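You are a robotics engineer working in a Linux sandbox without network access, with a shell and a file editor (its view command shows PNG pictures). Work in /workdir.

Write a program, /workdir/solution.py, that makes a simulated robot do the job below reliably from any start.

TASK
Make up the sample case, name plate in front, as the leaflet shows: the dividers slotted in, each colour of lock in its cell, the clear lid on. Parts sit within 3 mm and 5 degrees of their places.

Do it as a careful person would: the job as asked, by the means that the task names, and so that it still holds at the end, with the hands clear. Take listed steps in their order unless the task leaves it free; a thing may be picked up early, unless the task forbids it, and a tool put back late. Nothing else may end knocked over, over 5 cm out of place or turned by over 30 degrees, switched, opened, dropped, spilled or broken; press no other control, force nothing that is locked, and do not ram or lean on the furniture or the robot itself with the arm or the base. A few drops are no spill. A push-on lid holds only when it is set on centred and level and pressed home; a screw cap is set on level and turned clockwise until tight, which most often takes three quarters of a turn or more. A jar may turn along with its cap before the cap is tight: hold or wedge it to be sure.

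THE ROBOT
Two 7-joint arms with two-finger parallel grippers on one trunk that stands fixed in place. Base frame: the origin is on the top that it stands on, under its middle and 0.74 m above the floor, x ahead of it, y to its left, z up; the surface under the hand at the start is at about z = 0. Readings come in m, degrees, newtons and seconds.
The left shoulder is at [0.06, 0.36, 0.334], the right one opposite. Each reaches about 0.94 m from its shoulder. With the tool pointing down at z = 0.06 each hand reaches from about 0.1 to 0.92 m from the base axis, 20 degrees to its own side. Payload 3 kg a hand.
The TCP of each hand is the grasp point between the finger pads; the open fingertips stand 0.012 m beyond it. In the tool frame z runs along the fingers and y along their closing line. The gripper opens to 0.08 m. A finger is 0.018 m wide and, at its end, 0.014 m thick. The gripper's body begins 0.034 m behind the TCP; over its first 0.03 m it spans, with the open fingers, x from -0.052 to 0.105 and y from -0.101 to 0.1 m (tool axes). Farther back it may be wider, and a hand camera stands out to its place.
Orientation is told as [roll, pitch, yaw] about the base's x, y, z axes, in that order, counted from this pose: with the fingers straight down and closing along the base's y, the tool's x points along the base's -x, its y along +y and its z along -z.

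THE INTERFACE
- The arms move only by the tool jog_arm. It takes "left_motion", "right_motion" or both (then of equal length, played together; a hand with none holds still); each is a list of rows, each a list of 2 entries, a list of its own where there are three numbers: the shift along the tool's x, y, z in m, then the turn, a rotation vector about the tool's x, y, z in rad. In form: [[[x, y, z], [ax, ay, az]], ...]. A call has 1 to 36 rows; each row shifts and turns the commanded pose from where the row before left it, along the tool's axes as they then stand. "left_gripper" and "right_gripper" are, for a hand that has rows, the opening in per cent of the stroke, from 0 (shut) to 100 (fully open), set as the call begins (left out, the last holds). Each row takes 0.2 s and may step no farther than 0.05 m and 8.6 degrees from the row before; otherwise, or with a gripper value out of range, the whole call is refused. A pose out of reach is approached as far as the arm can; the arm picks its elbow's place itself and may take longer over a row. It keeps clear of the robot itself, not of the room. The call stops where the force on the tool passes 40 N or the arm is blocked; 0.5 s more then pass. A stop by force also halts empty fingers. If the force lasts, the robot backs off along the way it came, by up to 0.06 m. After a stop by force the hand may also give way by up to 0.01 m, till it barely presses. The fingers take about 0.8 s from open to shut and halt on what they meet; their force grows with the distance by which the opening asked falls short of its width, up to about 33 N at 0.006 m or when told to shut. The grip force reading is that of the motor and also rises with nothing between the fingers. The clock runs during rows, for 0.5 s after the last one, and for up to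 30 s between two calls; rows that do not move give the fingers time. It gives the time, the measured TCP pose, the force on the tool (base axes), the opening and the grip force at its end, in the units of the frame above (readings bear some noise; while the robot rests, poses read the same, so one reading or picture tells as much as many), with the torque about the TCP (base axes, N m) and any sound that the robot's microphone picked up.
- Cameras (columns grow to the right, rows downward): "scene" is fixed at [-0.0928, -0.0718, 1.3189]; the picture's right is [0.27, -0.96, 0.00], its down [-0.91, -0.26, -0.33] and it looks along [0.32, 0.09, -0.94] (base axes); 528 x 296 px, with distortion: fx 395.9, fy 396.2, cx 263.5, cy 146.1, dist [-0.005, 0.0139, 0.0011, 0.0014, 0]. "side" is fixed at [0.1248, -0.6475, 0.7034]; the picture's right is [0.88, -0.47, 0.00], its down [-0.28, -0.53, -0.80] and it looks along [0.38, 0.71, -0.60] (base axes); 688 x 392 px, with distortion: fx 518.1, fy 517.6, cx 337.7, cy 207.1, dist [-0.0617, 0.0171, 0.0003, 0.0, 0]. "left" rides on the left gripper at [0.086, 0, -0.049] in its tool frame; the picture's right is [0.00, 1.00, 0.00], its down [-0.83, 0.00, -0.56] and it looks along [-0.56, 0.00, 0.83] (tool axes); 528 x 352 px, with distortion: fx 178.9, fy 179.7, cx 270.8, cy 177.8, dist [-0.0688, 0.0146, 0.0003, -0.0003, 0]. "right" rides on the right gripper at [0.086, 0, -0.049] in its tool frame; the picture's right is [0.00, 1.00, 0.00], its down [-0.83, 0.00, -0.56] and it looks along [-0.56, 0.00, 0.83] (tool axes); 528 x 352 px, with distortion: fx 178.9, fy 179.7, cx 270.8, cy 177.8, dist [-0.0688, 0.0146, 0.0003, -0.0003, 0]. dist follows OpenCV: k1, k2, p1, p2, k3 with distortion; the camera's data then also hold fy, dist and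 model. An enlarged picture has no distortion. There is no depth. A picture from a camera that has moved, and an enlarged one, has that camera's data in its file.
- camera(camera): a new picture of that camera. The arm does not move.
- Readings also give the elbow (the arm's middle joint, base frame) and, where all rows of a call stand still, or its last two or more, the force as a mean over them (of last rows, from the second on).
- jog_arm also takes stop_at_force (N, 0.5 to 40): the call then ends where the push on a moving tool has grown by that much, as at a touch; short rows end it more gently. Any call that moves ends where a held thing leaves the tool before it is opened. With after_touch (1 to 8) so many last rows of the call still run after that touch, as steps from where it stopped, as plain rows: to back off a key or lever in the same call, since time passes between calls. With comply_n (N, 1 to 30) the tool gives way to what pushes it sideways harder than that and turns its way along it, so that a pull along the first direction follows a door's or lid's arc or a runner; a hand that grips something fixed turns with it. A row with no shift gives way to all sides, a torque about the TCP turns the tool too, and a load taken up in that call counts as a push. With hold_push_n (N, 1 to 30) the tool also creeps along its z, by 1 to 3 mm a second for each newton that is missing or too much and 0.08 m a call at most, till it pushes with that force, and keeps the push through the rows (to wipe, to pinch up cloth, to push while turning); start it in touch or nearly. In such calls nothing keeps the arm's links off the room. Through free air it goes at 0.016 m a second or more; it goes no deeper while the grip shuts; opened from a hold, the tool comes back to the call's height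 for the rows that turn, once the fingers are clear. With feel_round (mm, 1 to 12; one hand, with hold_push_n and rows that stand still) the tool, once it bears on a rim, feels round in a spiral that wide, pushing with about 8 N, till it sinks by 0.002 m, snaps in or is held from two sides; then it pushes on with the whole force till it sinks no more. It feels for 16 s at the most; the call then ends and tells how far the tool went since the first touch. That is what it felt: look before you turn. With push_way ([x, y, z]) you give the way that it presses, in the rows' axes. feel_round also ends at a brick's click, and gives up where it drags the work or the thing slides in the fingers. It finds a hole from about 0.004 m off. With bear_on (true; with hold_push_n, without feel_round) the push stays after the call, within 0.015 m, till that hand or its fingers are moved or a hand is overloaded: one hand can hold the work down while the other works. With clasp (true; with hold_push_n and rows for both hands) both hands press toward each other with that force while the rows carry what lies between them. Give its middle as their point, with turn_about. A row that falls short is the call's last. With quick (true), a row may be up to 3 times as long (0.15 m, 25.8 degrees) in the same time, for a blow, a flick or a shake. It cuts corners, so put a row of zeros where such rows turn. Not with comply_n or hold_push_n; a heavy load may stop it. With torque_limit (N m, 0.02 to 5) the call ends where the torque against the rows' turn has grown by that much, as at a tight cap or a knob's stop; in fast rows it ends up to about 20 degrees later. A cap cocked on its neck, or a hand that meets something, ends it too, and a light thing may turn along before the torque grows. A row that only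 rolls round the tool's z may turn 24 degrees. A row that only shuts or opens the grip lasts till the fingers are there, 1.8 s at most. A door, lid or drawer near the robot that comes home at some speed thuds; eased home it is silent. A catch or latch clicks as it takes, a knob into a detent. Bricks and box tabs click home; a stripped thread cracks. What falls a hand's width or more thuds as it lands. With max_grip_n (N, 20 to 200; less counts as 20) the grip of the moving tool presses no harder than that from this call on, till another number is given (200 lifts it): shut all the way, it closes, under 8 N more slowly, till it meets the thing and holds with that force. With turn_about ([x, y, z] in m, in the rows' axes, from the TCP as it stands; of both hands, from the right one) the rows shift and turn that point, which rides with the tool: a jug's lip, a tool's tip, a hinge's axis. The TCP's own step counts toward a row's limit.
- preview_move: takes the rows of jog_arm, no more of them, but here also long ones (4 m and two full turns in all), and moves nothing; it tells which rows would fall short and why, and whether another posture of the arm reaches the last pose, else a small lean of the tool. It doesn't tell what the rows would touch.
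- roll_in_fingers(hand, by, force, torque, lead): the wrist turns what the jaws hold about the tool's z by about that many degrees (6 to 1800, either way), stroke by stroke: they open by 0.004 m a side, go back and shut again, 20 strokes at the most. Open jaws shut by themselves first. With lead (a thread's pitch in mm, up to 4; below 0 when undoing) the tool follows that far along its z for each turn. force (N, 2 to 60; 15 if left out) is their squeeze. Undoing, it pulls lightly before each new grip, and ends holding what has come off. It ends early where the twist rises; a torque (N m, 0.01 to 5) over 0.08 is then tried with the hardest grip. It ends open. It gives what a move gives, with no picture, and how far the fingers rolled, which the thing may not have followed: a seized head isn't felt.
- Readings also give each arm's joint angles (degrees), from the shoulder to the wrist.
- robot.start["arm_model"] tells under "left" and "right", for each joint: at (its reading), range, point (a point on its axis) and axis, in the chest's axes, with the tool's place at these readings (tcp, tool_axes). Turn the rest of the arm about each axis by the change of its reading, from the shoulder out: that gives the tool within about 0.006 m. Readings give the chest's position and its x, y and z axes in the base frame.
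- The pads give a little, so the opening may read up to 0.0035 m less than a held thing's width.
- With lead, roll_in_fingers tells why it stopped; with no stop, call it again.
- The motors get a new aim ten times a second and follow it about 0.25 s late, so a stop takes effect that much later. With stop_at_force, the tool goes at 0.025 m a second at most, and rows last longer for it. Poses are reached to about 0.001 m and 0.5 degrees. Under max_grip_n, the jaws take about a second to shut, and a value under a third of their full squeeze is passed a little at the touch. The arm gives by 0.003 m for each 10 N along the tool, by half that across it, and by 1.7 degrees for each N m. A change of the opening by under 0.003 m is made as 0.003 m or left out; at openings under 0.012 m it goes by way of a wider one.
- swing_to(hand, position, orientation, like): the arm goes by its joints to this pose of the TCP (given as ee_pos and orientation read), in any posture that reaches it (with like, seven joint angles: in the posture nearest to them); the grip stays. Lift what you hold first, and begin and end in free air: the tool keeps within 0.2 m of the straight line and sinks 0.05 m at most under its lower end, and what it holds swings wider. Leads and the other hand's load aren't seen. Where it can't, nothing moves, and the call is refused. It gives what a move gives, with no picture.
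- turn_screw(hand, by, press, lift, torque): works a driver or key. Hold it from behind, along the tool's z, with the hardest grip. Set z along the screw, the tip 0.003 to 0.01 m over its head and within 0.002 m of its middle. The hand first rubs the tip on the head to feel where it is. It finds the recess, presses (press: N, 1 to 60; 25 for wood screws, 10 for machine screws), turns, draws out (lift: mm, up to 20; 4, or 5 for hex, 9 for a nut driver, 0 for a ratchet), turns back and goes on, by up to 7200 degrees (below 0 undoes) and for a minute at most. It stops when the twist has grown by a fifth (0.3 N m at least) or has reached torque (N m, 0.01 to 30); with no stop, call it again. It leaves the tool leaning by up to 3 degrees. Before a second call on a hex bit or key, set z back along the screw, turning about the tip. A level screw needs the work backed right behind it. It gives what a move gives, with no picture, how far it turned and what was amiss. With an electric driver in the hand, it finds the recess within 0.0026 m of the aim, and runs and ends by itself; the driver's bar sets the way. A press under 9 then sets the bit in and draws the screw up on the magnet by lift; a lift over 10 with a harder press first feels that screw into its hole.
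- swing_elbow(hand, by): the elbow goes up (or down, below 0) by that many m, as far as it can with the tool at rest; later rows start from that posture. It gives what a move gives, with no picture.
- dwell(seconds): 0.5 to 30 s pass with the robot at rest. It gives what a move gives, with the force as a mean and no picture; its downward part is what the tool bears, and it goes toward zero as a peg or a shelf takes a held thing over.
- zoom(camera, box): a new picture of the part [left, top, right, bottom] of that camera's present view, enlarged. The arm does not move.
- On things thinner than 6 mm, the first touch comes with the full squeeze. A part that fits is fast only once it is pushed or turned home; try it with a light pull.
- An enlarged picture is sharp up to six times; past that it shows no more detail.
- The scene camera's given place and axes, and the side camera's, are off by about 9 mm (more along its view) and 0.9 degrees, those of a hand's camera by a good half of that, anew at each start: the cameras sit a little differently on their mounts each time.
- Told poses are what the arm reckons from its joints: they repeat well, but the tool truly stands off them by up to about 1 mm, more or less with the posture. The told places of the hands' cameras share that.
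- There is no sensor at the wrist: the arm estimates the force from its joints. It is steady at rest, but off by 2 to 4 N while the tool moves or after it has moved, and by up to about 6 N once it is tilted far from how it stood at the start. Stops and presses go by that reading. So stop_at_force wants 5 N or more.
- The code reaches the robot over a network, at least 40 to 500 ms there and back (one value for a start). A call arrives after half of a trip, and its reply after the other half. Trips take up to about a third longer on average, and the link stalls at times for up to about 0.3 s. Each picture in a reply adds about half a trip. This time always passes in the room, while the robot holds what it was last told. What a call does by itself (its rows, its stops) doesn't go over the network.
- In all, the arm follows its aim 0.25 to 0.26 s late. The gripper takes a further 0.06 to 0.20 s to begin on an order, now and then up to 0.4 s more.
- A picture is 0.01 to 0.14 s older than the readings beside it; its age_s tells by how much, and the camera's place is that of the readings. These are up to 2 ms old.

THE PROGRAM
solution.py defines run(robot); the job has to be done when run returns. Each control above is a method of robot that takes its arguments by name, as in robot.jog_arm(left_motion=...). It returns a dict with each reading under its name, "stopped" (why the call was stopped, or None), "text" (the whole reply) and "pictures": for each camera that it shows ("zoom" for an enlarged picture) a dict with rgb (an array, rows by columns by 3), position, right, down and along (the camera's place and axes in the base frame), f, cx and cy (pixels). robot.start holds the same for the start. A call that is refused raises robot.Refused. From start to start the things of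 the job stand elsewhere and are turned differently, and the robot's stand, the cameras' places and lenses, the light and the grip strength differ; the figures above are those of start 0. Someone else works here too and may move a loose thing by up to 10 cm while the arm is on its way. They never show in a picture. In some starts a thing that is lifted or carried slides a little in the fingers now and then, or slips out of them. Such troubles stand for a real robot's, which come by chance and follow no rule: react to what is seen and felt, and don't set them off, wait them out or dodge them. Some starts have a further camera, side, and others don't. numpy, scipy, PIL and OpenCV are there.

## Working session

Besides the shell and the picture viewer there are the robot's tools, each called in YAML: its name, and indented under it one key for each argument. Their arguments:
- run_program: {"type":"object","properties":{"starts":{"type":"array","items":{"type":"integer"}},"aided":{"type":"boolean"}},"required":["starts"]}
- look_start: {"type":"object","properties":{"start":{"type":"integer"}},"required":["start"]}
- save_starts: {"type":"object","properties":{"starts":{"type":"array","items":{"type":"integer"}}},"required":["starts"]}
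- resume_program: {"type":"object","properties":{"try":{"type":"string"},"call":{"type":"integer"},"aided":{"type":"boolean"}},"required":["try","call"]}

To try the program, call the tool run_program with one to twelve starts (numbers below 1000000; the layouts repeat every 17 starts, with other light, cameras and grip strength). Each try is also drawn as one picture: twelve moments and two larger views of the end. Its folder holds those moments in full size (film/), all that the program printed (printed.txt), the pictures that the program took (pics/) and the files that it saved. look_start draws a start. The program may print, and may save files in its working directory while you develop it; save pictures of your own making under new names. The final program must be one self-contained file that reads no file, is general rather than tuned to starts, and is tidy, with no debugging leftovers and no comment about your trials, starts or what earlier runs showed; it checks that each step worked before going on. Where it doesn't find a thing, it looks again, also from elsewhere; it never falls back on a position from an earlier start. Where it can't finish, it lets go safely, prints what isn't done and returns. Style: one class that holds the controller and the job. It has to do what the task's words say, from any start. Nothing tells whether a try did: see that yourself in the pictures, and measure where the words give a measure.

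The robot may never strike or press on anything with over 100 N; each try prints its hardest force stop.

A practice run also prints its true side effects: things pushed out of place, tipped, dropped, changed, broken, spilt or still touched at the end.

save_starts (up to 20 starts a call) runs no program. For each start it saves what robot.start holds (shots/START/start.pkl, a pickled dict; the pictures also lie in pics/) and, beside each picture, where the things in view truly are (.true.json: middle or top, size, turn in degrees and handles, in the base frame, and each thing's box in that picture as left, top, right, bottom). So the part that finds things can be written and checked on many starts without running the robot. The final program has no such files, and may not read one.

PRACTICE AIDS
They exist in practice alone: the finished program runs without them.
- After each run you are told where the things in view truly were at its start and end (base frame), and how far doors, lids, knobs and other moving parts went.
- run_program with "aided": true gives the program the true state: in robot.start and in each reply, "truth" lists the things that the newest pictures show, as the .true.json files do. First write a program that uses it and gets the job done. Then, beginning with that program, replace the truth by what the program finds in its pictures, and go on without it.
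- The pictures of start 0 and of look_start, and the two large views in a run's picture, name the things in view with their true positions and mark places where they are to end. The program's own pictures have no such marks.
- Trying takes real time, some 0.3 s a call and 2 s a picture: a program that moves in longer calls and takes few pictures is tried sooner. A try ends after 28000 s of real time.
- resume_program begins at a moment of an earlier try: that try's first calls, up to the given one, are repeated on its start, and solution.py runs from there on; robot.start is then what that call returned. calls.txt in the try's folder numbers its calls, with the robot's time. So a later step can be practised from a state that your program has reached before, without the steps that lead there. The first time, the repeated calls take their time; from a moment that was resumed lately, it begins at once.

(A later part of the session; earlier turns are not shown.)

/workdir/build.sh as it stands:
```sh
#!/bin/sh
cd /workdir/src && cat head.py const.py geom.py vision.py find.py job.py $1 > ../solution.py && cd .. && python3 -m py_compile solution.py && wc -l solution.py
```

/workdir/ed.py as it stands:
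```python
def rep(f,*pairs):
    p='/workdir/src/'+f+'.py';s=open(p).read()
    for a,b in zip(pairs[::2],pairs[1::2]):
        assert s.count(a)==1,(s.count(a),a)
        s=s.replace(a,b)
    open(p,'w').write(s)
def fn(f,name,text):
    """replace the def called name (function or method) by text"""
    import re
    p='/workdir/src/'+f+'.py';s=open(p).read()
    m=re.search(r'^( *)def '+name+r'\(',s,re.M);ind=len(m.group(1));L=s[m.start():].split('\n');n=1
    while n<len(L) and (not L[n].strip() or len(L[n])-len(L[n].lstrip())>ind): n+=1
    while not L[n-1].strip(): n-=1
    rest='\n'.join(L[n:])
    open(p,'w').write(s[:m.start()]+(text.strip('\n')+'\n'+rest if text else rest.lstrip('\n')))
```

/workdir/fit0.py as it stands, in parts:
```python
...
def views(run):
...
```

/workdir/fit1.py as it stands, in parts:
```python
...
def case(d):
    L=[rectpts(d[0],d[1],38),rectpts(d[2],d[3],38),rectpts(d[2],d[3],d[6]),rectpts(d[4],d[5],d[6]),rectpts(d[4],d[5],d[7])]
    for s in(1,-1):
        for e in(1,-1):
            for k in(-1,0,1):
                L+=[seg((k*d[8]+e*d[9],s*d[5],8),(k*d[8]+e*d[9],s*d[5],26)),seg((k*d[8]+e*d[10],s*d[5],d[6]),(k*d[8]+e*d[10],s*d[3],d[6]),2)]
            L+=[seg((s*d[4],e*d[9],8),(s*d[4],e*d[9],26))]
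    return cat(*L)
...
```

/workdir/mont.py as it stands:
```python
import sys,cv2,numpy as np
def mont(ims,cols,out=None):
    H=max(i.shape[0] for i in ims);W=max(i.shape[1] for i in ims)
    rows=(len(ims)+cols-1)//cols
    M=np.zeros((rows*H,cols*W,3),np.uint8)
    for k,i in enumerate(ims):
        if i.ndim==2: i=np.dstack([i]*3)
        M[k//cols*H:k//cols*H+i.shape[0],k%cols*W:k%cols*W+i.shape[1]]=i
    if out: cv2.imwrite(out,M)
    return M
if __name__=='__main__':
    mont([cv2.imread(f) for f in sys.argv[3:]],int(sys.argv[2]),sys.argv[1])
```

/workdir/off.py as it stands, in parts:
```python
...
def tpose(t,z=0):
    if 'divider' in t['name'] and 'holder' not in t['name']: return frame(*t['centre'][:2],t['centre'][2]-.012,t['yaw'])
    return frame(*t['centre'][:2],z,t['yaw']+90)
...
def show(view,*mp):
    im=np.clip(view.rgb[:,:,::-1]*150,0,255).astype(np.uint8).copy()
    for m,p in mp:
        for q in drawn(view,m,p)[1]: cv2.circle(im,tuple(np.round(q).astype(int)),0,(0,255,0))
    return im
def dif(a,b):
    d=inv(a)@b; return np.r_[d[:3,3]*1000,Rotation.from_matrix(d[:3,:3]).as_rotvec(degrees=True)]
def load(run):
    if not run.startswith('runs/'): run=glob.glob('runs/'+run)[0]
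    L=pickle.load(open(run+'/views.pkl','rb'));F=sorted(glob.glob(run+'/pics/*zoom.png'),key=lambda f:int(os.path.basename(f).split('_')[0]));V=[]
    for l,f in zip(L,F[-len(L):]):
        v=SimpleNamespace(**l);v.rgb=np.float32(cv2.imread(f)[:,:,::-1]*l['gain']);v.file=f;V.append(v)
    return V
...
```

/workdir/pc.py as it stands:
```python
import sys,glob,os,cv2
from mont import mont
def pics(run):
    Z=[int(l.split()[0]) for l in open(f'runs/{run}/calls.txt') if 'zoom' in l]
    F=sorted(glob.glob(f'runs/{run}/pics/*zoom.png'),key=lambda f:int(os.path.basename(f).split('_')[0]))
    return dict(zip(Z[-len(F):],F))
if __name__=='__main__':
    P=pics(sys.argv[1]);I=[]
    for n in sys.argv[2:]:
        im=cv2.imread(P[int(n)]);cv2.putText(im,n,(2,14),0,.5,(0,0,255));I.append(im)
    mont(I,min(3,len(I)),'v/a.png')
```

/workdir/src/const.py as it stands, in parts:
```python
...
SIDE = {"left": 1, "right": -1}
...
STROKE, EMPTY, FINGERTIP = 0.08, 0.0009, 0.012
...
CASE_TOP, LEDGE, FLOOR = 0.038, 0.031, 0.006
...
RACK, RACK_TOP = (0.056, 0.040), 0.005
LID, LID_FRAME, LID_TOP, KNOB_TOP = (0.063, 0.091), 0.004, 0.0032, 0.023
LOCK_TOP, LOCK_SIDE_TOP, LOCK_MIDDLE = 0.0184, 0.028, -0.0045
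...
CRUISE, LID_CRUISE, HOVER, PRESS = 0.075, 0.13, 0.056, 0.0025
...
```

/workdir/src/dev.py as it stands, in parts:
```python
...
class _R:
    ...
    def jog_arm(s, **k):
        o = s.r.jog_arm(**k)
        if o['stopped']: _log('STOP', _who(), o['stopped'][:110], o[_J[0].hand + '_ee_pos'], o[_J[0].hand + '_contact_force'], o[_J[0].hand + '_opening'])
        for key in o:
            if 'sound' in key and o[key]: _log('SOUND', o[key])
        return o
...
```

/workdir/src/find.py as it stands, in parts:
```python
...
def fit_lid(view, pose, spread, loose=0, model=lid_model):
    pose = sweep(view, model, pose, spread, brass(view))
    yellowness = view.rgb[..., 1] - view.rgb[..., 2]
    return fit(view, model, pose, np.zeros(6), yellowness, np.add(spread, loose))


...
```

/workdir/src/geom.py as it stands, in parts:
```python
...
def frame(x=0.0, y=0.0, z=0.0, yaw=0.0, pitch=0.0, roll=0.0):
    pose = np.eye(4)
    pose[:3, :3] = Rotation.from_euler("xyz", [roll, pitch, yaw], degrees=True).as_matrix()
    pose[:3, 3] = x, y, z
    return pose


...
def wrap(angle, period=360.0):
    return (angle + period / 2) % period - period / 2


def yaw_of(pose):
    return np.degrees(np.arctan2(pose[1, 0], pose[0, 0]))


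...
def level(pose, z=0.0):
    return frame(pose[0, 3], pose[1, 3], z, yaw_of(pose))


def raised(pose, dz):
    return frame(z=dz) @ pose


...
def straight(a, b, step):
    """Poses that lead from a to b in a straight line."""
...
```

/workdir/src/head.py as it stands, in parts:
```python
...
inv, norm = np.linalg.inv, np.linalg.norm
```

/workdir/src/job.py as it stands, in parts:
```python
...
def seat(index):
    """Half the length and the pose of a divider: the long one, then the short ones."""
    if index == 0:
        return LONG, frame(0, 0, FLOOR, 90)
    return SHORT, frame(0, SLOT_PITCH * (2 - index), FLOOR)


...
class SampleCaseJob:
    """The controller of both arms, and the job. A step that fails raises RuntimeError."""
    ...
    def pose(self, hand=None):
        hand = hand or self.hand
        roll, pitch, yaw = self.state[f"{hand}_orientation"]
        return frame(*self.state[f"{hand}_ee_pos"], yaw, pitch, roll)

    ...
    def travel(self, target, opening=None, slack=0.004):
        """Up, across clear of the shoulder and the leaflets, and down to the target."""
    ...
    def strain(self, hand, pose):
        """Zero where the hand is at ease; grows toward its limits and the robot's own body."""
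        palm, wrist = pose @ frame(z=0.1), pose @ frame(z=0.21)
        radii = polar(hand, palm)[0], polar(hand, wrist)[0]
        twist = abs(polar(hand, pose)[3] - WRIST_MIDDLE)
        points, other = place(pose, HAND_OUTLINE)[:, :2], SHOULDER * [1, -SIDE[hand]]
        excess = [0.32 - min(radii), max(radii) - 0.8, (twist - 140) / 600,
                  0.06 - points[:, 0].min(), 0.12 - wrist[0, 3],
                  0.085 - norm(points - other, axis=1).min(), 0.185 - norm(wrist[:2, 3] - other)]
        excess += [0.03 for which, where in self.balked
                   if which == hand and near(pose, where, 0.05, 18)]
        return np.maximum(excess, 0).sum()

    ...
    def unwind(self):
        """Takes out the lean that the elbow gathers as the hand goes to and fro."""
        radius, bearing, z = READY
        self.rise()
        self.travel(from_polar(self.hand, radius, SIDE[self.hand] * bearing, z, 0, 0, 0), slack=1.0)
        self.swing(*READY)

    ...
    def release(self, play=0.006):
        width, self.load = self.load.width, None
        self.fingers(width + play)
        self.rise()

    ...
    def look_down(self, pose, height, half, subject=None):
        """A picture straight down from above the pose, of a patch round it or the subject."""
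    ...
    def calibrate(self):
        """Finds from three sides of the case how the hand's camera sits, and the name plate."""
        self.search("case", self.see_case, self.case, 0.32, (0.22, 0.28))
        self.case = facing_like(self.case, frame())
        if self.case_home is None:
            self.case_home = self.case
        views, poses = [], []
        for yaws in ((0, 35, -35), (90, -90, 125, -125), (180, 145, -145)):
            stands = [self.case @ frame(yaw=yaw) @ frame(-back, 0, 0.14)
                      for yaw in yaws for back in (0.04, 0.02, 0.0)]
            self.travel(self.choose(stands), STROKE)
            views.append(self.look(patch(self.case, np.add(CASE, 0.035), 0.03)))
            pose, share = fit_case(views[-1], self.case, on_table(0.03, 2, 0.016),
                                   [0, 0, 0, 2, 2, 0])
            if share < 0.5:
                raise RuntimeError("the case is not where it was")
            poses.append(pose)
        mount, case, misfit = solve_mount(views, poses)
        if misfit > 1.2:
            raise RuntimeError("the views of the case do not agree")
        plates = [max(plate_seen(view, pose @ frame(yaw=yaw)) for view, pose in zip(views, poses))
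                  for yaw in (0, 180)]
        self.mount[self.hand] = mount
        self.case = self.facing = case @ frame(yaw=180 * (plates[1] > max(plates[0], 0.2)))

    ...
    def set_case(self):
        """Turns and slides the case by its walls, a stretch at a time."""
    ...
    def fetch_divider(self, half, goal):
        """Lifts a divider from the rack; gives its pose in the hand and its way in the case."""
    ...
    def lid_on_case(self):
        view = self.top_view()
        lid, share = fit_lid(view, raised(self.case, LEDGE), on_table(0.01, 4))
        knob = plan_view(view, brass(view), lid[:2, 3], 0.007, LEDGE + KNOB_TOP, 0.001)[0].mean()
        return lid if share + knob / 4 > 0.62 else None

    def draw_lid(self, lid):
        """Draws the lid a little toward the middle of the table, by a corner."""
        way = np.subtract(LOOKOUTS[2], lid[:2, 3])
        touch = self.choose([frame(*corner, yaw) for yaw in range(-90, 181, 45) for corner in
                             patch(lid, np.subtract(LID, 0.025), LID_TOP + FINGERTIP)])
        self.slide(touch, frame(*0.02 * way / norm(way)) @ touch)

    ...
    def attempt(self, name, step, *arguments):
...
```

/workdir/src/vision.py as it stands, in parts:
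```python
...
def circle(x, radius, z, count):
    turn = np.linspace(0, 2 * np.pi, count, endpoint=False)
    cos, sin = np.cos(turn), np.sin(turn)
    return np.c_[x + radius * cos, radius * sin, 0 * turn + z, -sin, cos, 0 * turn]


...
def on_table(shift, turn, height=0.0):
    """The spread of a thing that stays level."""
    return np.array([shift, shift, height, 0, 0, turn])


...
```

View /workdir/v/a.png

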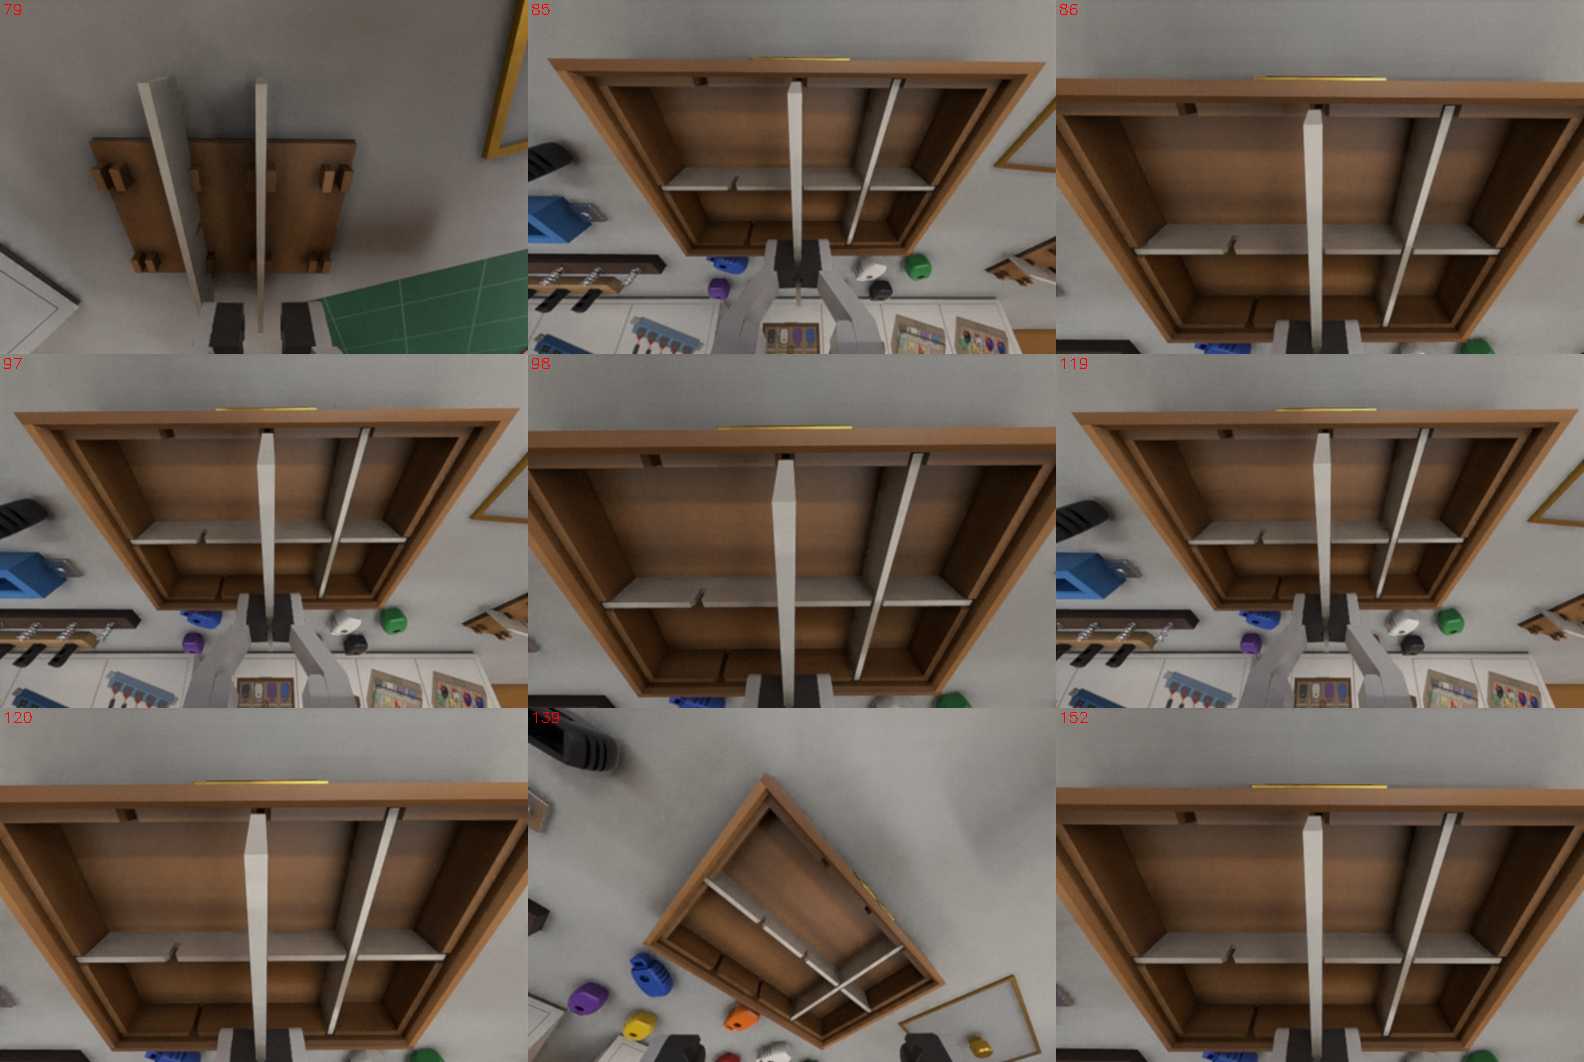

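```bash
cd /workdir && cat > t40.py <<'E'
from off import *
import sys,re
for run in sorted(glob.glob('runs/028_*')+glob.glob('runs/031_*')+glob.glob('runs/036_*')):
    L=pickle.load(open(run+'/views.pkl','rb'));txt=open(run+'/dev.txt').read()
    mis=re.findall(r'solve_mount (\S+)',txt);o=run[5:]
    for h,m in zip(SIDE,mis):
        D=[dif(v['hand'],f[2]) for v in L if v['side']==h and v['tag'].startswith('insert_div') for f in v['fits']]
        Y=[wrap(yaw_of(f[2])-t['yaw'],90) for v in L if v['side']==h and not v['tag'].count('calib') for f in v['fits'] if f[0]=='sample case' and f[3]>.6 for t in v['truth'] if t['name']=='sample case']
        o+=f" | {h[0]} mis {m} yawerr {np.median(Y) if Y else np.nan:5.2f} held y,yaw "+(f"{np.median([d[1] for d in D]):5.2f} {np.median([wrap(d[5],180) for d in D]):5.2f}" if D else '     -     ')
    print(o)
E
python3 t40.py
```

```text
028_start44 | l mis 0.27 yawerr  0.37 held y,yaw -0.39  0.19 | r mis 0.28 yawerr  0.10 held y,yaw  0.10 -0.01
028_start61 | l mis 0.36 yawerr  0.38 held y,yaw -0.32  0.28 | r mis 0.17 yawerr  0.58 held y,yaw -0.05  0.34
028_start68 | l mis 0.44 yawerr  0.16 held y,yaw      -      | r mis 0.38 yawerr -0.28 held y,yaw  0.30 -0.31
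028_start69 | l mis 0.64 yawerr -0.37 held y,yaw      -      | r mis 0.18 yawerr  0.08 held y,yaw -0.52  0.46
028_start70 | l mis 0.26 yawerr -0.32 held y,yaw      -      | r mis 0.44 yawerr -0.34 held y,yaw  0.41 -0.07
028_start71 | l mis 0.29 yawerr -0.63 held y,yaw      -      | r mis 0.23 yawerr -0.31 held y,yaw  0.16 -0.24
028_start72 | l mis 0.25 yawerr -0.04 held y,yaw      -      | r mis 0.37 yawerr -0.28 held y,yaw  0.35 -0.47
028_start73 | l mis 0.58 yawerr  0.14 held y,yaw -0.35  0.19 | r mis 0.43 yawerr   nan held y,yaw      -     
028_start74 | l mis 0.3 yawerr  0.42 held y,yaw      -      | r mis 0.34 yawerr  0.22 held y,yaw -0.14  0.11
028_start75 | l mis 0.39 yawerr   nan held y,yaw      -      | r mis 0.4 yawerr -0.32 held y,yaw  0.22 -0.08
028_start76 | l mis 0.26 yawerr   nan held y,yaw      -      | r mis 0.33 yawerr  0.29 held y,yaw  0.31 -0.06
028_start77 | l mis 0.37 yawerr   nan held y,yaw      -      | r mis 0.33 yawerr -0.01 held y,yaw -0.04  0.22
031_start78 | l mis 0.18 yawerr  0.22 held y,yaw -0.08 -0.04 | r mis 0.37 yawerr  0.57 held y,yaw -0.15  0.43
031_start79 | l mis 0.36 yawerr   nan held y,yaw      -      | r mis 0.26 yawerr  0.50 held y,yaw -0.69  0.73
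031_start80 | l mis 0.41 yawerr -0.36 held y,yaw      -      | r mis 0.5 yawerr -0.37 held y,yaw  0.24 -0.36
031_start81 | l mis 0.45 yawerr   nan held y,yaw      -      | r mis 0.4 yawerr  0.22 held y,yaw  0.28 -0.16
031_start82 | l mis 0.27 yawerr   nan held y,yaw      -      | r mis 0.35 yawerr  0.65 held y,yaw -0.71  0.80
031_start83 | l mis 0.42 yawerr   nan held y,yaw      -      | r mis 0.3 yawerr -0.75 held y,yaw  0.86 -0.38
031_start84 | l mis 0.37 yawerr  0.24 held y,yaw      -      | r mis 0.38 yawerr  0.86 held y,yaw -0.33  0.51
031_start85 | l mis 0.42 yawerr  0.12 held y,yaw      -      | r mis 0.42 yawerr -0.12 held y,yaw  0.35 -0.35
031_start86 | l mis 0.35 yawerr -0.72 held y,yaw      -      | r mis 0.35 yawerr -0.12 held y,yaw  0.08  0.18
031_start87 | l mis 0.34 yawerr -0.58 held y,yaw      -      | r mis 0.31 yawerr -0.61 held y,yaw  0.23 -0.23
031_start88 | l mis 0.4 yawerr -0.34 held y,yaw      -      | r mis 0.27 yawerr -0.51 held y,yaw  0.25 -0.19
031_start89 | l mis 0.63 yawerr -0.58 held y,yaw      -      | r mis 0.3 yawerr -0.65 held y,yaw  0.27 -0.34
036_start90 | l mis 0.33 yawerr -0.23 held y,yaw  0.17 -0.40 | r mis 0.3 yawerr   nan held y,yaw      -     
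036_start96 | l mis 0.47 yawerr  0.20 held y,yaw      -      | r mis 1.0 yawerr  0.88 held y,yaw -0.74  0.31
036_start99 | l mis 0.28 yawerr   nan held y,yaw      -      | r mis 0.23 yawerr -0.34 held y,yaw  0.16 -0.13
```

```bash
cd /workdir && cat > t41.py <<'E'
from off import *
for run in sorted(glob.glob('runs/028_*')+glob.glob('runs/031_*')+glob.glob('runs/036_*')):
    for i,v in enumerate(load(run)):
        if len(v.fits)>1 and v.fits[0][0]=='sample case' and v.fits[-1][0]=='case lid':
            c=level(v.fits[0][2]);T={t['name']:t for t in v.truth}
            p,q=fit_lid(v,raised(c,LEDGE),on_table(.01,4))
            print(run[5:],i,dif(c,p)[[0,1,5]],round(q,2),'true',dif(tpose(T['sample case'])@frame(.0005),tpose(T['clear case lid']))[:2])
E
python3 t41.py; python3 - <<'E'
from off import *
v=load('036_start96')[111];im=show(v);im=cv2.resize(im,None,fx=3,fy=3,interpolation=cv2.INTER_CUBIC)
for q in v.fits[-1][4]: cv2.circle(im,tuple(np.round(q*3+1).astype(int)),1,(0,255,0))
cv2.imwrite('v/a.png',im)
E
```

```text
028_start61 113 [-0.84  0.99  0.04] 0.71 true [-0.5  0. ]
028_start68 111 [ 0.34 -0.34 -0.03] 0.97 true [-0.26 -0.97]
028_start69 125 [ 0.4  -0.87  0.1 ] 0.69 true [ 0.21 -1.22]
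028_start70 101 [0.12 0.31 0.19] 1.0 true [-0.41  1.  ]
028_start71 120 [-0.42  0.79 -0.11] 0.84 true [0.6  0.89]
028_start72 127 [-0.54  0.53 -0.01] 1.0 true [-0.52  1.  ]
028_start73 120 [-0.05  0.69 -0.43] 0.72 true [-0.5  0. ]
028_start74 104 [-0.63 -0.19 -0.07] 0.98 true [-0.5  0. ]
028_start75 112 [ 0.51 -0.03  0.08] 0.85 true [ 1.48 -0.31]
028_start76 109 [ 0.44 -0.62  0.04] 1.0 true [ 0.79 -0.58]
028_start77 118 [-0.74  0.72  0.06] 0.86 true [-0.47  1.  ]
031_start78 132 [-0.76 -0.35 -0.01] 0.98 true [-1.49 -0.16]
031_start79 110 [ 0.67 -0.97 -0.09] 0.77 true [ 0.48 -1.02]
031_start80 121 [ 0.54 -0.14 -0.  ] 0.87 true [ 0.48 -0.19]
031_start81 116 [ 0.43 -0.82 -0.08] 0.79 true [ 0.72 -0.71]
031_start82 107 [ 0.4  -0.42  0.15] 0.91 true [ 0.58 -0.91]
031_start83 103 [0.14 0.42 0.03] 0.89 true [ 0.5  -0.03]
031_start84 107 [ 0.54 -0.41 -0.05] 0.76 true [ 0.49 -0.1 ]
031_start85 113 [0.41 0.55 0.07] 0.93 true [0.47 0.24]
031_start86 112 [0.45 0.45 0.03] 0.9 true [1.69 0.45]
031_start87 103 [ 0.6  -0.06  0.01] 1.0 true [1.58 0.82]
031_start88 109 [-0.62 -0.01  0.08] 0.93 true [-0.5  0. ]
031_start89 121 [0.26 0.04 0.19] 0.85 true [0.5 0. ]
036_start90 110 [-0.01  0.33 -0.01] 0.81 true [-0.5  0. ]
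036_start96 111 [ 1.05 -1.51 -0.11] 0.5 true [ 0.5  -0.02]
036_start96 115 [ 1.23 -1.59 -0.13] 0.5 true [ 0.48 -1.02]
036_start96 119 [ 1.22 -1.59 -0.08] 0.5 true [ 0.48 -1.02]
036_start96 120 [ 1.12 -1.52 -0.07] 0.5 true [ 0.48 -1.02]
036_start96 124 [ 1.02 -1.48 -0.1 ] 0.5 true [ 0.48 -1.02]
036_start96 128 [ 0.73 -1.47 -0.09] 0.5 true [ 0.48 -1.02]
036_start99 107 [0.54 0.65 0.  ] 0.95 true [1.49 0.17]
```

View /workdir/v/a.png

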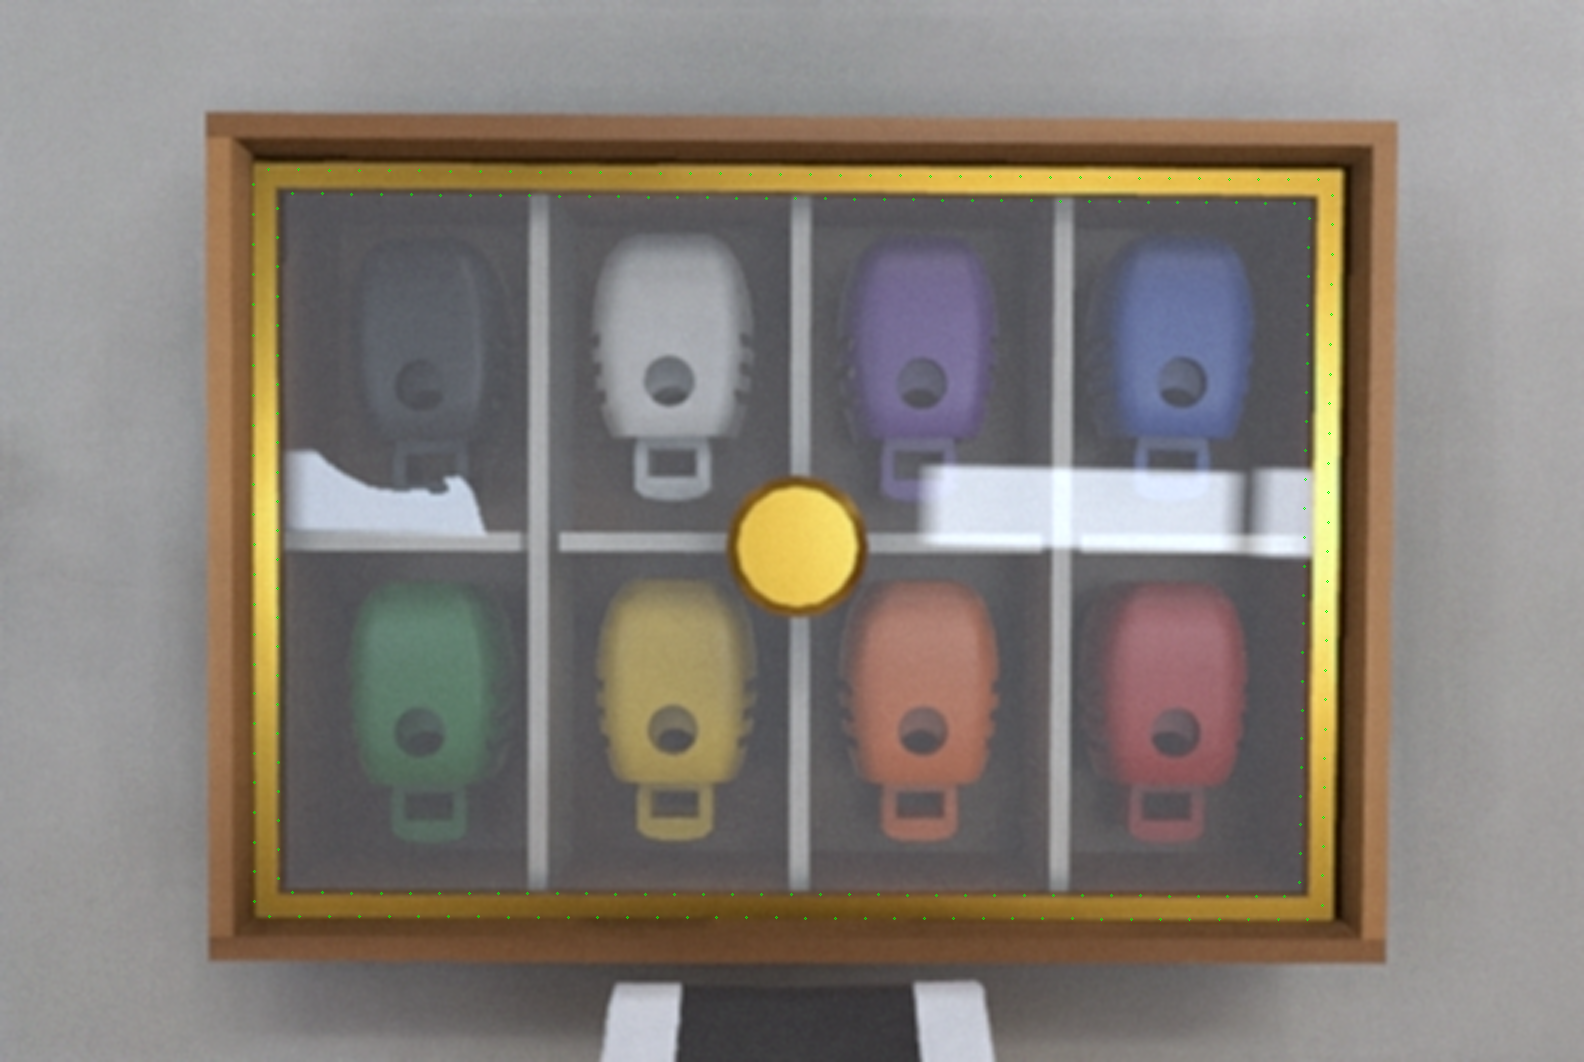

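```bash
cd /workdir && sed -i 's/on_table(.01,4))/on_table(.01,4,.003))/; s/dif(c,p)\[\[0,1,5\]\]/dif(c,p)[[0,1,2,5]],round(v.fits[0][2][2,3]*1000,1)/' t41.py && python3 t41.py
```

```text
028_start61 113 [-0.75  0.69 32.28 -0.04] 0.3 1.0 true [-0.5  0. ]
028_start68 111 [ 0.34 -0.3  31.98 -0.04] -0.1 1.0 true [-0.26 -0.97]
028_start69 125 [ 0.66 -0.68 32.15  0.  ] 0.2 1.0 true [ 0.21 -1.22]
028_start70 101 [ 0.24  0.33 31.82  0.2 ] -0.3 1.0 true [-0.41  1.  ]
028_start71 120 [-0.26  0.73 32.01 -0.04] 0.0 1.0 true [0.6  0.89]
028_start72 127 [-0.53  0.51 31.89 -0.  ] -0.1 1.0 true [-0.52  1.  ]
028_start73 120 [-0.15  0.44 32.22 -0.35] 0.3 1.0 true [-0.5  0. ]
028_start74 104 [-0.61 -0.2  31.89 -0.1 ] -0.1 1.0 true [-0.5  0. ]
028_start75 112 [ 0.51  0.15 32.06  0.11] 0.0 1.0 true [ 1.48 -0.31]
028_start76 109 [ 0.43 -0.6  31.84  0.04] -0.1 1.0 true [ 0.79 -0.58]
028_start77 118 [-0.5   0.71 32.    0.02] 0.1 1.0 true [-0.47  1.  ]
031_start78 132 [-0.76 -0.32 31.67 -0.03] -0.4 1.0 true [-1.49 -0.16]
031_start79 110 [ 0.58 -0.78 32.2  -0.  ] 0.3 1.0 true [ 0.48 -1.02]
031_start80 121 [ 0.65 -0.03 32.06  0.  ] -0.0 1.0 true [ 0.48 -0.19]
031_start81 116 [ 0.57 -0.67 32.16  0.  ] 0.2 1.0 true [ 0.72 -0.71]
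031_start82 107 [ 0.53 -0.46 31.95  0.06] 0.0 1.0 true [ 0.58 -0.91]
031_start83 103 [ 0.18  0.54 32.02  0.08] 0.1 1.0 true [ 0.5  -0.03]
031_start84 107 [ 0.53 -0.2  32.18 -0.05] 0.1 1.0 true [ 0.49 -0.1 ]
031_start85 113 [ 0.57  0.56 32.04  0.06] 0.0 1.0 true [0.47 0.24]
031_start86 112 [ 0.63  0.38 31.98  0.  ] -0.0 1.0 true [1.69 0.45]
031_start87 103 [ 0.62 -0.09 31.75  0.01] -0.1 1.0 true [1.58 0.82]
031_start88 109 [-0.61 -0.06 31.99  0.06] 0.1 1.0 true [-0.5  0. ]
031_start89 121 [ 0.34  0.18 32.02  0.22] 0.1 1.0 true [0.5 0. ]
036_start90 110 [-0.07  0.17 32.15 -0.04] 0.1 0.99 true [-0.5  0. ]
036_start96 111 [ 0.46 -0.68 32.95 -0.02] 0.9 1.0 true [ 0.5  -0.02]
036_start96 115 [ 0.63 -0.7  33.   -0.03] 1.0 1.0 true [ 0.48 -1.02]
036_start96 119 [ 0.54 -0.69 33.06 -0.03] 1.0 1.0 true [ 0.48 -1.02]
036_start96 120 [ 0.52 -0.67 32.95 -0.01] 0.9 1.0 true [ 0.48 -1.02]
036_start96 124 [ 0.56 -0.69 32.79 -0.02] 0.8 1.0 true [ 0.48 -1.02]
036_start96 128 [ 0.16 -0.63 32.92 -0.01] 0.9 1.0 true [ 0.48 -1.02]
036_start99 107 [ 0.55  0.69 31.98  0.01] 0.0 1.0 true [1.49 0.17]
```

```bash
cd /workdir && printf 'def run(robot):\n    print(robot.start["text"][:900])\n' > solution.py; python3 pc.py 035_start99 212 225 237
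```

```text
(no output)
```

resume_program:
  try: "035_start99"
  call: 219

```text
start 99: the program ran to its end; ended at 534 s after 0 calls; force stops 1, the hardest at 40 N; side effects: sm orange is still touched; picture: runs/037_start99/film.png
truly, at the start (base frame, m): sample case middle [0.251, 0.062, 0.019], turned -95.0 degrees; long divider middle [0.492, 0.323, 0.017], turned -103.0 degrees; short divider middle [0.398, 0.345, 0.017], turned -103.0 degrees; short divider middle [0.429, 0.337, 0.017], turned -103.0 degrees; short divider middle [0.46, 0.33, 0.017], turned -103.0 degrees; red sample lock middle [0.502, 0.078, 0.009], turned -90.0 degrees; orange sample lock middle [0.316, -0.086, 0.009], turned -87.0 degrees; yellow sample lock middle [0.416, 0.019, 0.009], turned -75.0 degrees; green sample lock middle [0.425, 0.141, 0.009], turned -104.0 degrees; blue sample lock middle [0.418, -0.114, 0.009], turned -71.0 degrees; purple sample lock middle [0.498, -0.044, 0.009], turned -92.0 degrees; white sample lock middle [0.421, 0.077, 0.009], turned -85.0 degrees; black sample lock middle [0.414, 0.22, 0.009], turned -118.0 degrees; clear case lid middle [0.274, 0.334, 0.012], turned 103.0 degrees; lock leaflet middle [0.639, -0.32, 0.133], turned -90.0 degrees; large plunger middle [0.49, -0.273, 0.023], turned -90.0 degrees
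truly, at the end (base frame, m): sample case middle [0.251, 0.062, 0.019], turned -95.0 degrees; long divider middle [0.251, 0.062, 0.018], turned -95.0 degrees; short divider middle [0.256, 0.107, 0.018], turned 175.0 degrees; short divider middle [0.251, 0.062, 0.018], turned 175.0 degrees; short divider middle [0.247, 0.018, 0.018], turned 175.0 degrees; red sample lock middle [0.289, 0.126, 0.015], turned -96.0 degrees; orange sample lock middle [0.279, 0.082, 0.015], turned -94.0 degrees; yellow sample lock middle [0.416, 0.019, 0.009], turned -75.0 degrees; green sample lock middle [0.425, 0.141, 0.009], turned -104.0 degrees; blue sample lock middle [0.418, -0.114, 0.009], turned -71.0 degrees; purple sample lock middle [0.498, -0.044, 0.009], turned -92.0 degrees; white sample lock middle [0.421, 0.077, 0.009], turned -85.0 degrees; black sample lock middle [0.414, 0.22, 0.009], turned -118.0 degrees; clear case lid middle [0.274, 0.334, 0.012], turned 103.0 degrees; large housing middle [0.275, -0.17, 0.018], turned -76.0 degrees; divider holder middle [0.423, 0.337, 0.007], turned -103.0 degrees
clock: 534.0
left_ee_pos: [0.2742, 0.082, 0.0362]
left_orientation: [-0.1, 0.1, -5.3]
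left_contact_force: [0.0, 1.0, 2.1]
left_moment: [-0.01, 0.16, -0.06]
left_opening: 0.0006
left_finger_force: 0.0
left_joint angles: [38.0, 14.3, 8.3, 161.6, -23.5, 4.6, 64.1]
left_elbow: [0.177, 0.254, 0.6202]
right_ee_pos: [0.3888, -0.55, 0.34]
right_orientation: [0.0, 0.2, -30.0]
right_contact_force: [1.5, -2.3, 0.0]
right_moment: [0.29, -0.01, -0.08]
right_opening: 0.0
right_finger_force: 15.6
right_joint angles: [-30.9, -30.1, 0.8, 147.2, 0.4, 63.1, -0.3]
right_elbow: [-0.0141, -0.3141, 0.6493]
left joints allow a turn about the tool's z of: [310.0, -120.0]
chest position: [-0.0001, 0.0, 0.3339]
chest axes: [[1.0, 0.0, 0.0], [0.0, 1.0, 0.0], [0.0, 0.0, 1.0]]
stops so far: 1, the hardest at 40 N
stopped in row 3 (left hand): the force on the tool passed its limit at 40 N (the readings are from after
```

View /workdir/v/a.png

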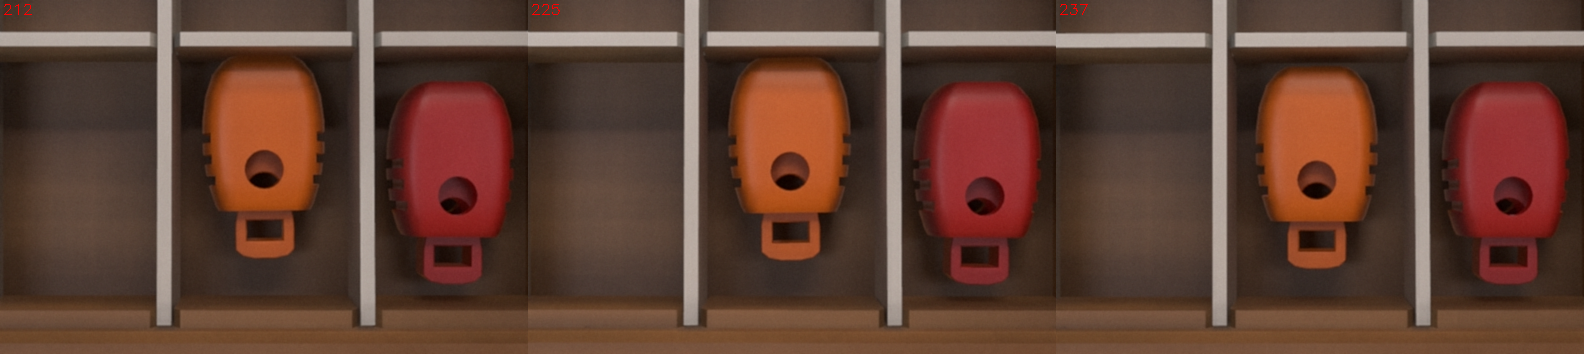

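```bash
cd /workdir && cat > solution.py <<'E'
def run(robot):
    def p(r): print(r["clock"], r["left_ee_pos"], r["left_orientation"], r["left_contact_force"], r["left_moment"], r["left_joint angles"], r["left_opening"], str(r["stopped"])[:300])
    p(robot.start)
    for k in range(8):
        p(robot.jog_arm(left_motion=[[[-.001,0,0],[0,0,0]]]+[[[0,0,0],[0,0,0]]]*2, stop_at_force=20))
E
```

```text
(no output)
```

resume_program:
  try: "035_start99"
  call: 217

```text
start 99: the program ran to its end; ended at 542 s after 8 calls; force stops 0; side effects: none; picture: runs/038_start99/film.png
truly, at the start (base frame, m): sample case middle [0.251, 0.062, 0.019], turned -95.0 degrees; long divider middle [0.492, 0.323, 0.017], turned -103.0 degrees; short divider middle [0.398, 0.345, 0.017], turned -103.0 degrees; short divider middle [0.429, 0.337, 0.017], turned -103.0 degrees; short divider middle [0.46, 0.33, 0.017], turned -103.0 degrees; red sample lock middle [0.502, 0.078, 0.009], turned -90.0 degrees; orange sample lock middle [0.316, -0.086, 0.009], turned -87.0 degrees; yellow sample lock middle [0.416, 0.019, 0.009], turned -75.0 degrees; green sample lock middle [0.425, 0.141, 0.009], turned -104.0 degrees; blue sample lock middle [0.418, -0.114, 0.009], turned -71.0 degrees; purple sample lock middle [0.498, -0.044, 0.009], turned -92.0 degrees; white sample lock middle [0.421, 0.077, 0.009], turned -85.0 degrees; black sample lock middle [0.414, 0.22, 0.009], turned -118.0 degrees; clear case lid middle [0.274, 0.334, 0.012], turned 103.0 degrees; lock leaflet middle [0.639, -0.32, 0.133], turned -90.0 degrees; large plunger middle [0.49, -0.273, 0.023], turned -90.0 degrees
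truly, at the end (base frame, m): sample case middle [0.251, 0.062, 0.019], turned -95.0 degrees; long divider middle [0.251, 0.062, 0.018], turned -95.0 degrees; short divider middle [0.256, 0.107, 0.018], turned 175.0 degrees; short divider middle [0.251, 0.062, 0.018], turned 175.0 degrees; short divider middle [0.247, 0.018, 0.018], turned 175.0 degrees; red sample lock middle [0.289, 0.126, 0.015], turned -96.0 degrees; orange sample lock middle [0.279, 0.082, 0.015], turned -94.0 degrees; yellow sample lock middle [0.416, 0.019, 0.009], turned -75.0 degrees; green sample lock middle [0.425, 0.141, 0.009], turned -104.0 degrees; blue sample lock middle [0.418, -0.114, 0.009], turned -71.0 degrees; purple sample lock middle [0.498, -0.044, 0.009], turned -92.0 degrees; white sample lock middle [0.421, 0.077, 0.009], turned -85.0 degrees; black sample lock middle [0.414, 0.22, 0.009], turned -118.0 degrees; clear case lid middle [0.274, 0.334, 0.012], turned 103.0 degrees; large housing middle [0.275, -0.17, 0.018], turned -76.0 degrees; divider holder middle [0.423, 0.337, 0.007], turned -103.0 degrees
531.0 [0.2719, 0.0818, 0.0377] [-0.4, 0.0, -4.8] [-0.3, -0.3, 2.5] [-0.08, 0.13, 0.11] [38.2, 13.9, 8.3, 162.0, -23.4, 4.3, 64.8] 0.0 None
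532.4 [0.2719, 0.0817, 0.0379] [-0.4, 0.0, -4.8] [-0.3, -0.4, 2.5] [-0.06, 0.13, 0.09] [38.2, 13.9, 8.3, 162.1, -23.4, 4.3, 64.8] 0.0 None
533.8 [0.2735, 0.0823, 0.0381] [-0.4, 0.0, -4.8] [-0.1, -0.7, 1.6] [-0.05, 0.14, 0.01] [38.0, 13.9, 8.4, 161.9, -23.4, 4.3, 64.5] 0.0 None
535.2 [0.2747, 0.0815, 0.0381] [-0.4, 0.0, -4.8] [0.5, -1.1, 1.3] [0.02, 0.23, -0.03] [37.8, 14.0, 8.5, 161.7, -23.3, 4.5, 64.4] 0.0 None
536.6 [0.2756, 0.0818, 0.038] [-0.4, 0.0, -4.8] [0.3, -1.3, 0.9] [0.03, 0.22, -0.07] [37.6, 14.1, 8.5, 161.7, -23.3, 4.5, 64.2] 0.0 None
538.0 [0.2765, 0.0818, 0.0378] [-0.4, 0.0, -4.8] [0.1, -1.4, 1.2] [0.0, 0.18, -0.02] [37.5, 14.1, 8.5, 161.6, -23.2, 4.5, 64.1] 0.0 None
539.4 [0.2774, 0.0815, 0.038] [-0.4, 0.0, -4.8] [-1.0, -0.7, 0.6] [-0.09, -0.01, 0.01] [37.4, 14.2, 8.6, 161.4, -23.2, 4.6, 64.0] 0.0 None
540.8 [0.2783, 0.0817, 0.0379] [-0.4, 0.0, -4.8] [-1.3, -0.9, 1.3] [-0.08, -0.09, -0.05] [37.2, 14.2, 8.7, 161.4, -23.1, 4.7, 63.8] 0.0 None
542.2 [0.2796, 0.0808, 0.0381] [-0.4, 0.0, -4.8] [-0.5, -1.1, 2.0] [-0.08, 0.07, -0.02] [37.0, 14.3, 8.8, 161.1, -23.0, 4.8, 63.7] 0.0 None
```

resume_program:
  try: "035_start99"
  call: 218

```text
start 99: the program ran to its end; ended at 544 s after 8 calls; force stops 1, the hardest at 40 N; side effects: sm orange is still touched; picture: runs/039_start99/film.png
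truly, at the start (base frame, m): sample case middle [0.251, 0.062, 0.019], turned -95.0 degrees; long divider middle [0.492, 0.323, 0.017], turned -103.0 degrees; short divider middle [0.398, 0.345, 0.017], turned -103.0 degrees; short divider middle [0.429, 0.337, 0.017], turned -103.0 degrees; short divider middle [0.46, 0.33, 0.017], turned -103.0 degrees; red sample lock middle [0.502, 0.078, 0.009], turned -90.0 degrees; orange sample lock middle [0.316, -0.086, 0.009], turned -87.0 degrees; yellow sample lock middle [0.416, 0.019, 0.009], turned -75.0 degrees; green sample lock middle [0.425, 0.141, 0.009], turned -104.0 degrees; blue sample lock middle [0.418, -0.114, 0.009], turned -71.0 degrees; purple sample lock middle [0.498, -0.044, 0.009], turned -92.0 degrees; white sample lock middle [0.421, 0.077, 0.009], turned -85.0 degrees; black sample lock middle [0.414, 0.22, 0.009], turned -118.0 degrees; clear case lid middle [0.274, 0.334, 0.012], turned 103.0 degrees; lock leaflet middle [0.639, -0.32, 0.133], turned -90.0 degrees; large plunger middle [0.49, -0.273, 0.023], turned -90.0 degrees
truly, at the end (base frame, m): sample case middle [0.251, 0.062, 0.019], turned -95.0 degrees; long divider middle [0.251, 0.062, 0.018], turned -95.0 degrees; short divider middle [0.256, 0.107, 0.018], turned 175.0 degrees; short divider middle [0.252, 0.062, 0.018], turned 175.0 degrees; short divider middle [0.247, 0.017, 0.018], turned 175.0 degrees; red sample lock middle [0.289, 0.125, 0.015], turned -96.0 degrees; orange sample lock middle [0.281, 0.082, 0.015], turned -95.0 degrees; yellow sample lock middle [0.416, 0.019, 0.009], turned -75.0 degrees; green sample lock middle [0.425, 0.141, 0.009], turned -104.0 degrees; blue sample lock middle [0.418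, -0.114, 0.009], turned -71.0 degrees; purple sample lock middle [0.498, -0.044, 0.009], turned -92.0 degrees; white sample lock middle [0.421, 0.077, 0.009], turned -85.0 degrees; black sample lock middle [0.414, 0.22, 0.009], turned -118.0 degrees; clear case lid middle [0.274, 0.334, 0.012], turned 103.0 degrees; large housing middle [0.275, -0.17, 0.018], turned -76.0 degrees; divider holder middle [0.423, 0.337, 0.007], turned -103.0 degrees
532.6 [0.2713, 0.0816, 0.0358] [-0.4, -0.1, -4.8] [-1.0, 0.9, 10.4] [0.13, 0.12, 0.13] [39.2, 14.3, 7.4, 161.9, -23.9, 3.9, 65.4] 0.0 None
534.0 [0.2714, 0.0816, 0.0358] [-0.4, 0.0, -4.8] [-4.0, -0.1, 11.2] [0.1, 0.15, 0.12] [38.9, 14.4, 7.6, 161.9, -23.8, 4.0, 65.2] 0.0 None
535.4 [0.2719, 0.0817, 0.0361] [-0.3, 0.1, -4.9] [-5.2, 1.3, 12.3] [0.09, 0.19, 0.15] [38.6, 14.4, 8.0, 161.8, -23.6, 4.2, 64.9] 0.0 None
536.8 [0.2722, 0.0816, 0.0361] [-0.2, 0.1, -4.9] [-5.9, 1.4, 12.6] [0.1, 0.21, 0.14] [38.4, 14.4, 8.1, 161.7, -23.5, 4.3, 64.8] 0.0 None
537.9 [0.2731, 0.0819, 0.0362] [-0.1, 0.2, -4.8] [-0.6, 1.6, 4.5] [-0.22, 0.05, -0.04] [38.1, 14.4, 8.4, 161.7, -23.3, 4.6, 64.6] 0.0032 stopped in row 2 (left hand): the force on the tool passed its limit at 40 N (the readings are from after the stop); the commanded pose is now the measured one
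539.3 [0.2738, 0.0815, 0.0362] [-0.3, 0.1, -4.9] [-1.3, 0.0, 3.1] [-0.03, -0.2, -0.03] [38.1, 14.4, 8.2, 161.6, -23.4, 4.4, 64.6] 0.0 None
540.7 [0.2744, 0.0818, 0.0362] [-0.3, 0.1, -4.9] [-1.9, -0.3, 2.6] [-0.03, -0.27, -0.02] [37.9, 14.5, 8.3, 161.6, -23.4, 4.4, 64.4] 0.0 None
542.1 [0.2758, 0.0809, 0.0362] [-0.3, 0.1, -4.9] [-1.0, -1.1, 2.8] [0.01, -0.14, -0.02] [37.8, 14.6, 8.4, 161.3, -23.3, 4.5, 64.2] 0.0 None
543.5 [0.2767, 0.0812, 0.0362] [-0.3, 0.1, -4.9] [-1.7, -0.7, 2.9] [0.02, -0.19, 0.0] [37.6, 14.6, 8.4, 161.3, -23.3, 4.6, 64.1] 0.0 None
```

```bash
cd /workdir && python3 - <<'E'
from ed import *
rep('const','''LID, LID_FRAME, LID_TOP, KNOB_TOP = (0.063, 0.091), 0.004, 0.0032, 0.023''','''LID, LID_FRAME, LID_TOP, PANE_TOP, KNOB_TOP = (0.063, 0.091), 0.004, 0.0042, 0.0032, 0.023''')
rep('job','np.subtract(LID, 0.025), LID_TOP + FINGERTIP','np.subtract(LID, 0.025), PANE_TOP + FINGERTIP',
'raised(self.case, LEDGE), on_table(0.01, 4))','raised(self.case, LEDGE), on_table(0.01, 4, 0.003))',
'return lid if share + knob / 4 > 0.62 else None','return level(lid, LEDGE) if share + knob / 4 > 0.62 else None',
'max(radii) - 0.8,','max(radii) - 0.765,',
'''        for yaws in ((0, 35, -35), (90, -90, 125, -125), (180, 145, -145)):
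            stands = [self.case @ frame(yaw=yaw) @ frame(-back, 0, 0.14)
                      for yaw in yaws for back in (0.04, 0.02, 0.0)]
''','''        for yaws, aside in (([0], 0.06), ([0], -0.06), ([90, -90], 0), ([180], 0.06), ([180], -0.06)):
            stands = [self.case @ frame(yaw=yaw + turn) @ frame(-back, aside, 0.14)
                      for turn in (0, 35, -35) for yaw in yaws for back in (0.04, 0.02, 0.0)]
''',
'if misfit > 1.2:','if misfit > 2.0:')
E
cat > src/exp.py <<'E'

def run(robot):
    j = SampleCaseJob(_R(robot)); _J.append(j)
    for h in SIDE: j.attempt('cal', j.calibrate_hand, h)
    j.attempt('s', j.survey); j.unwind(); j.set_case()
    rng = np.random.default_rng(int(abs(j.case[0, 3]) * 1e6))
    for i in range(4):
        j.unwind(); half, goal = seat(i)
        held, goal = j.fetch_divider(half, goal)
        a, b = j.pose(), j.case @ level(goal @ inv(held), CRUISE); P = straight(a, b, .005)
        at = P[int((1 - (i + rng.uniform()) / 4.4) * len(P))] @ frame(roll=rng.uniform(-12, 12))
        j.travel(at); j.release(.02)
    for t in [t for t in (j.look_down(frame(.33, .1), .35, (.25, .3)) and j.robot.truth) if t['name'].endswith('divider')]:
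        j.look_down(frame(*t['centre']), .25, (.11, .15)); print(t['name'], t['centre'], t['yaw'], t['tilt'], t['foot_top_z'])
    j.unwind()
E
./build.sh "dev.py exp.py"
```

```text
1616 solution.py
```

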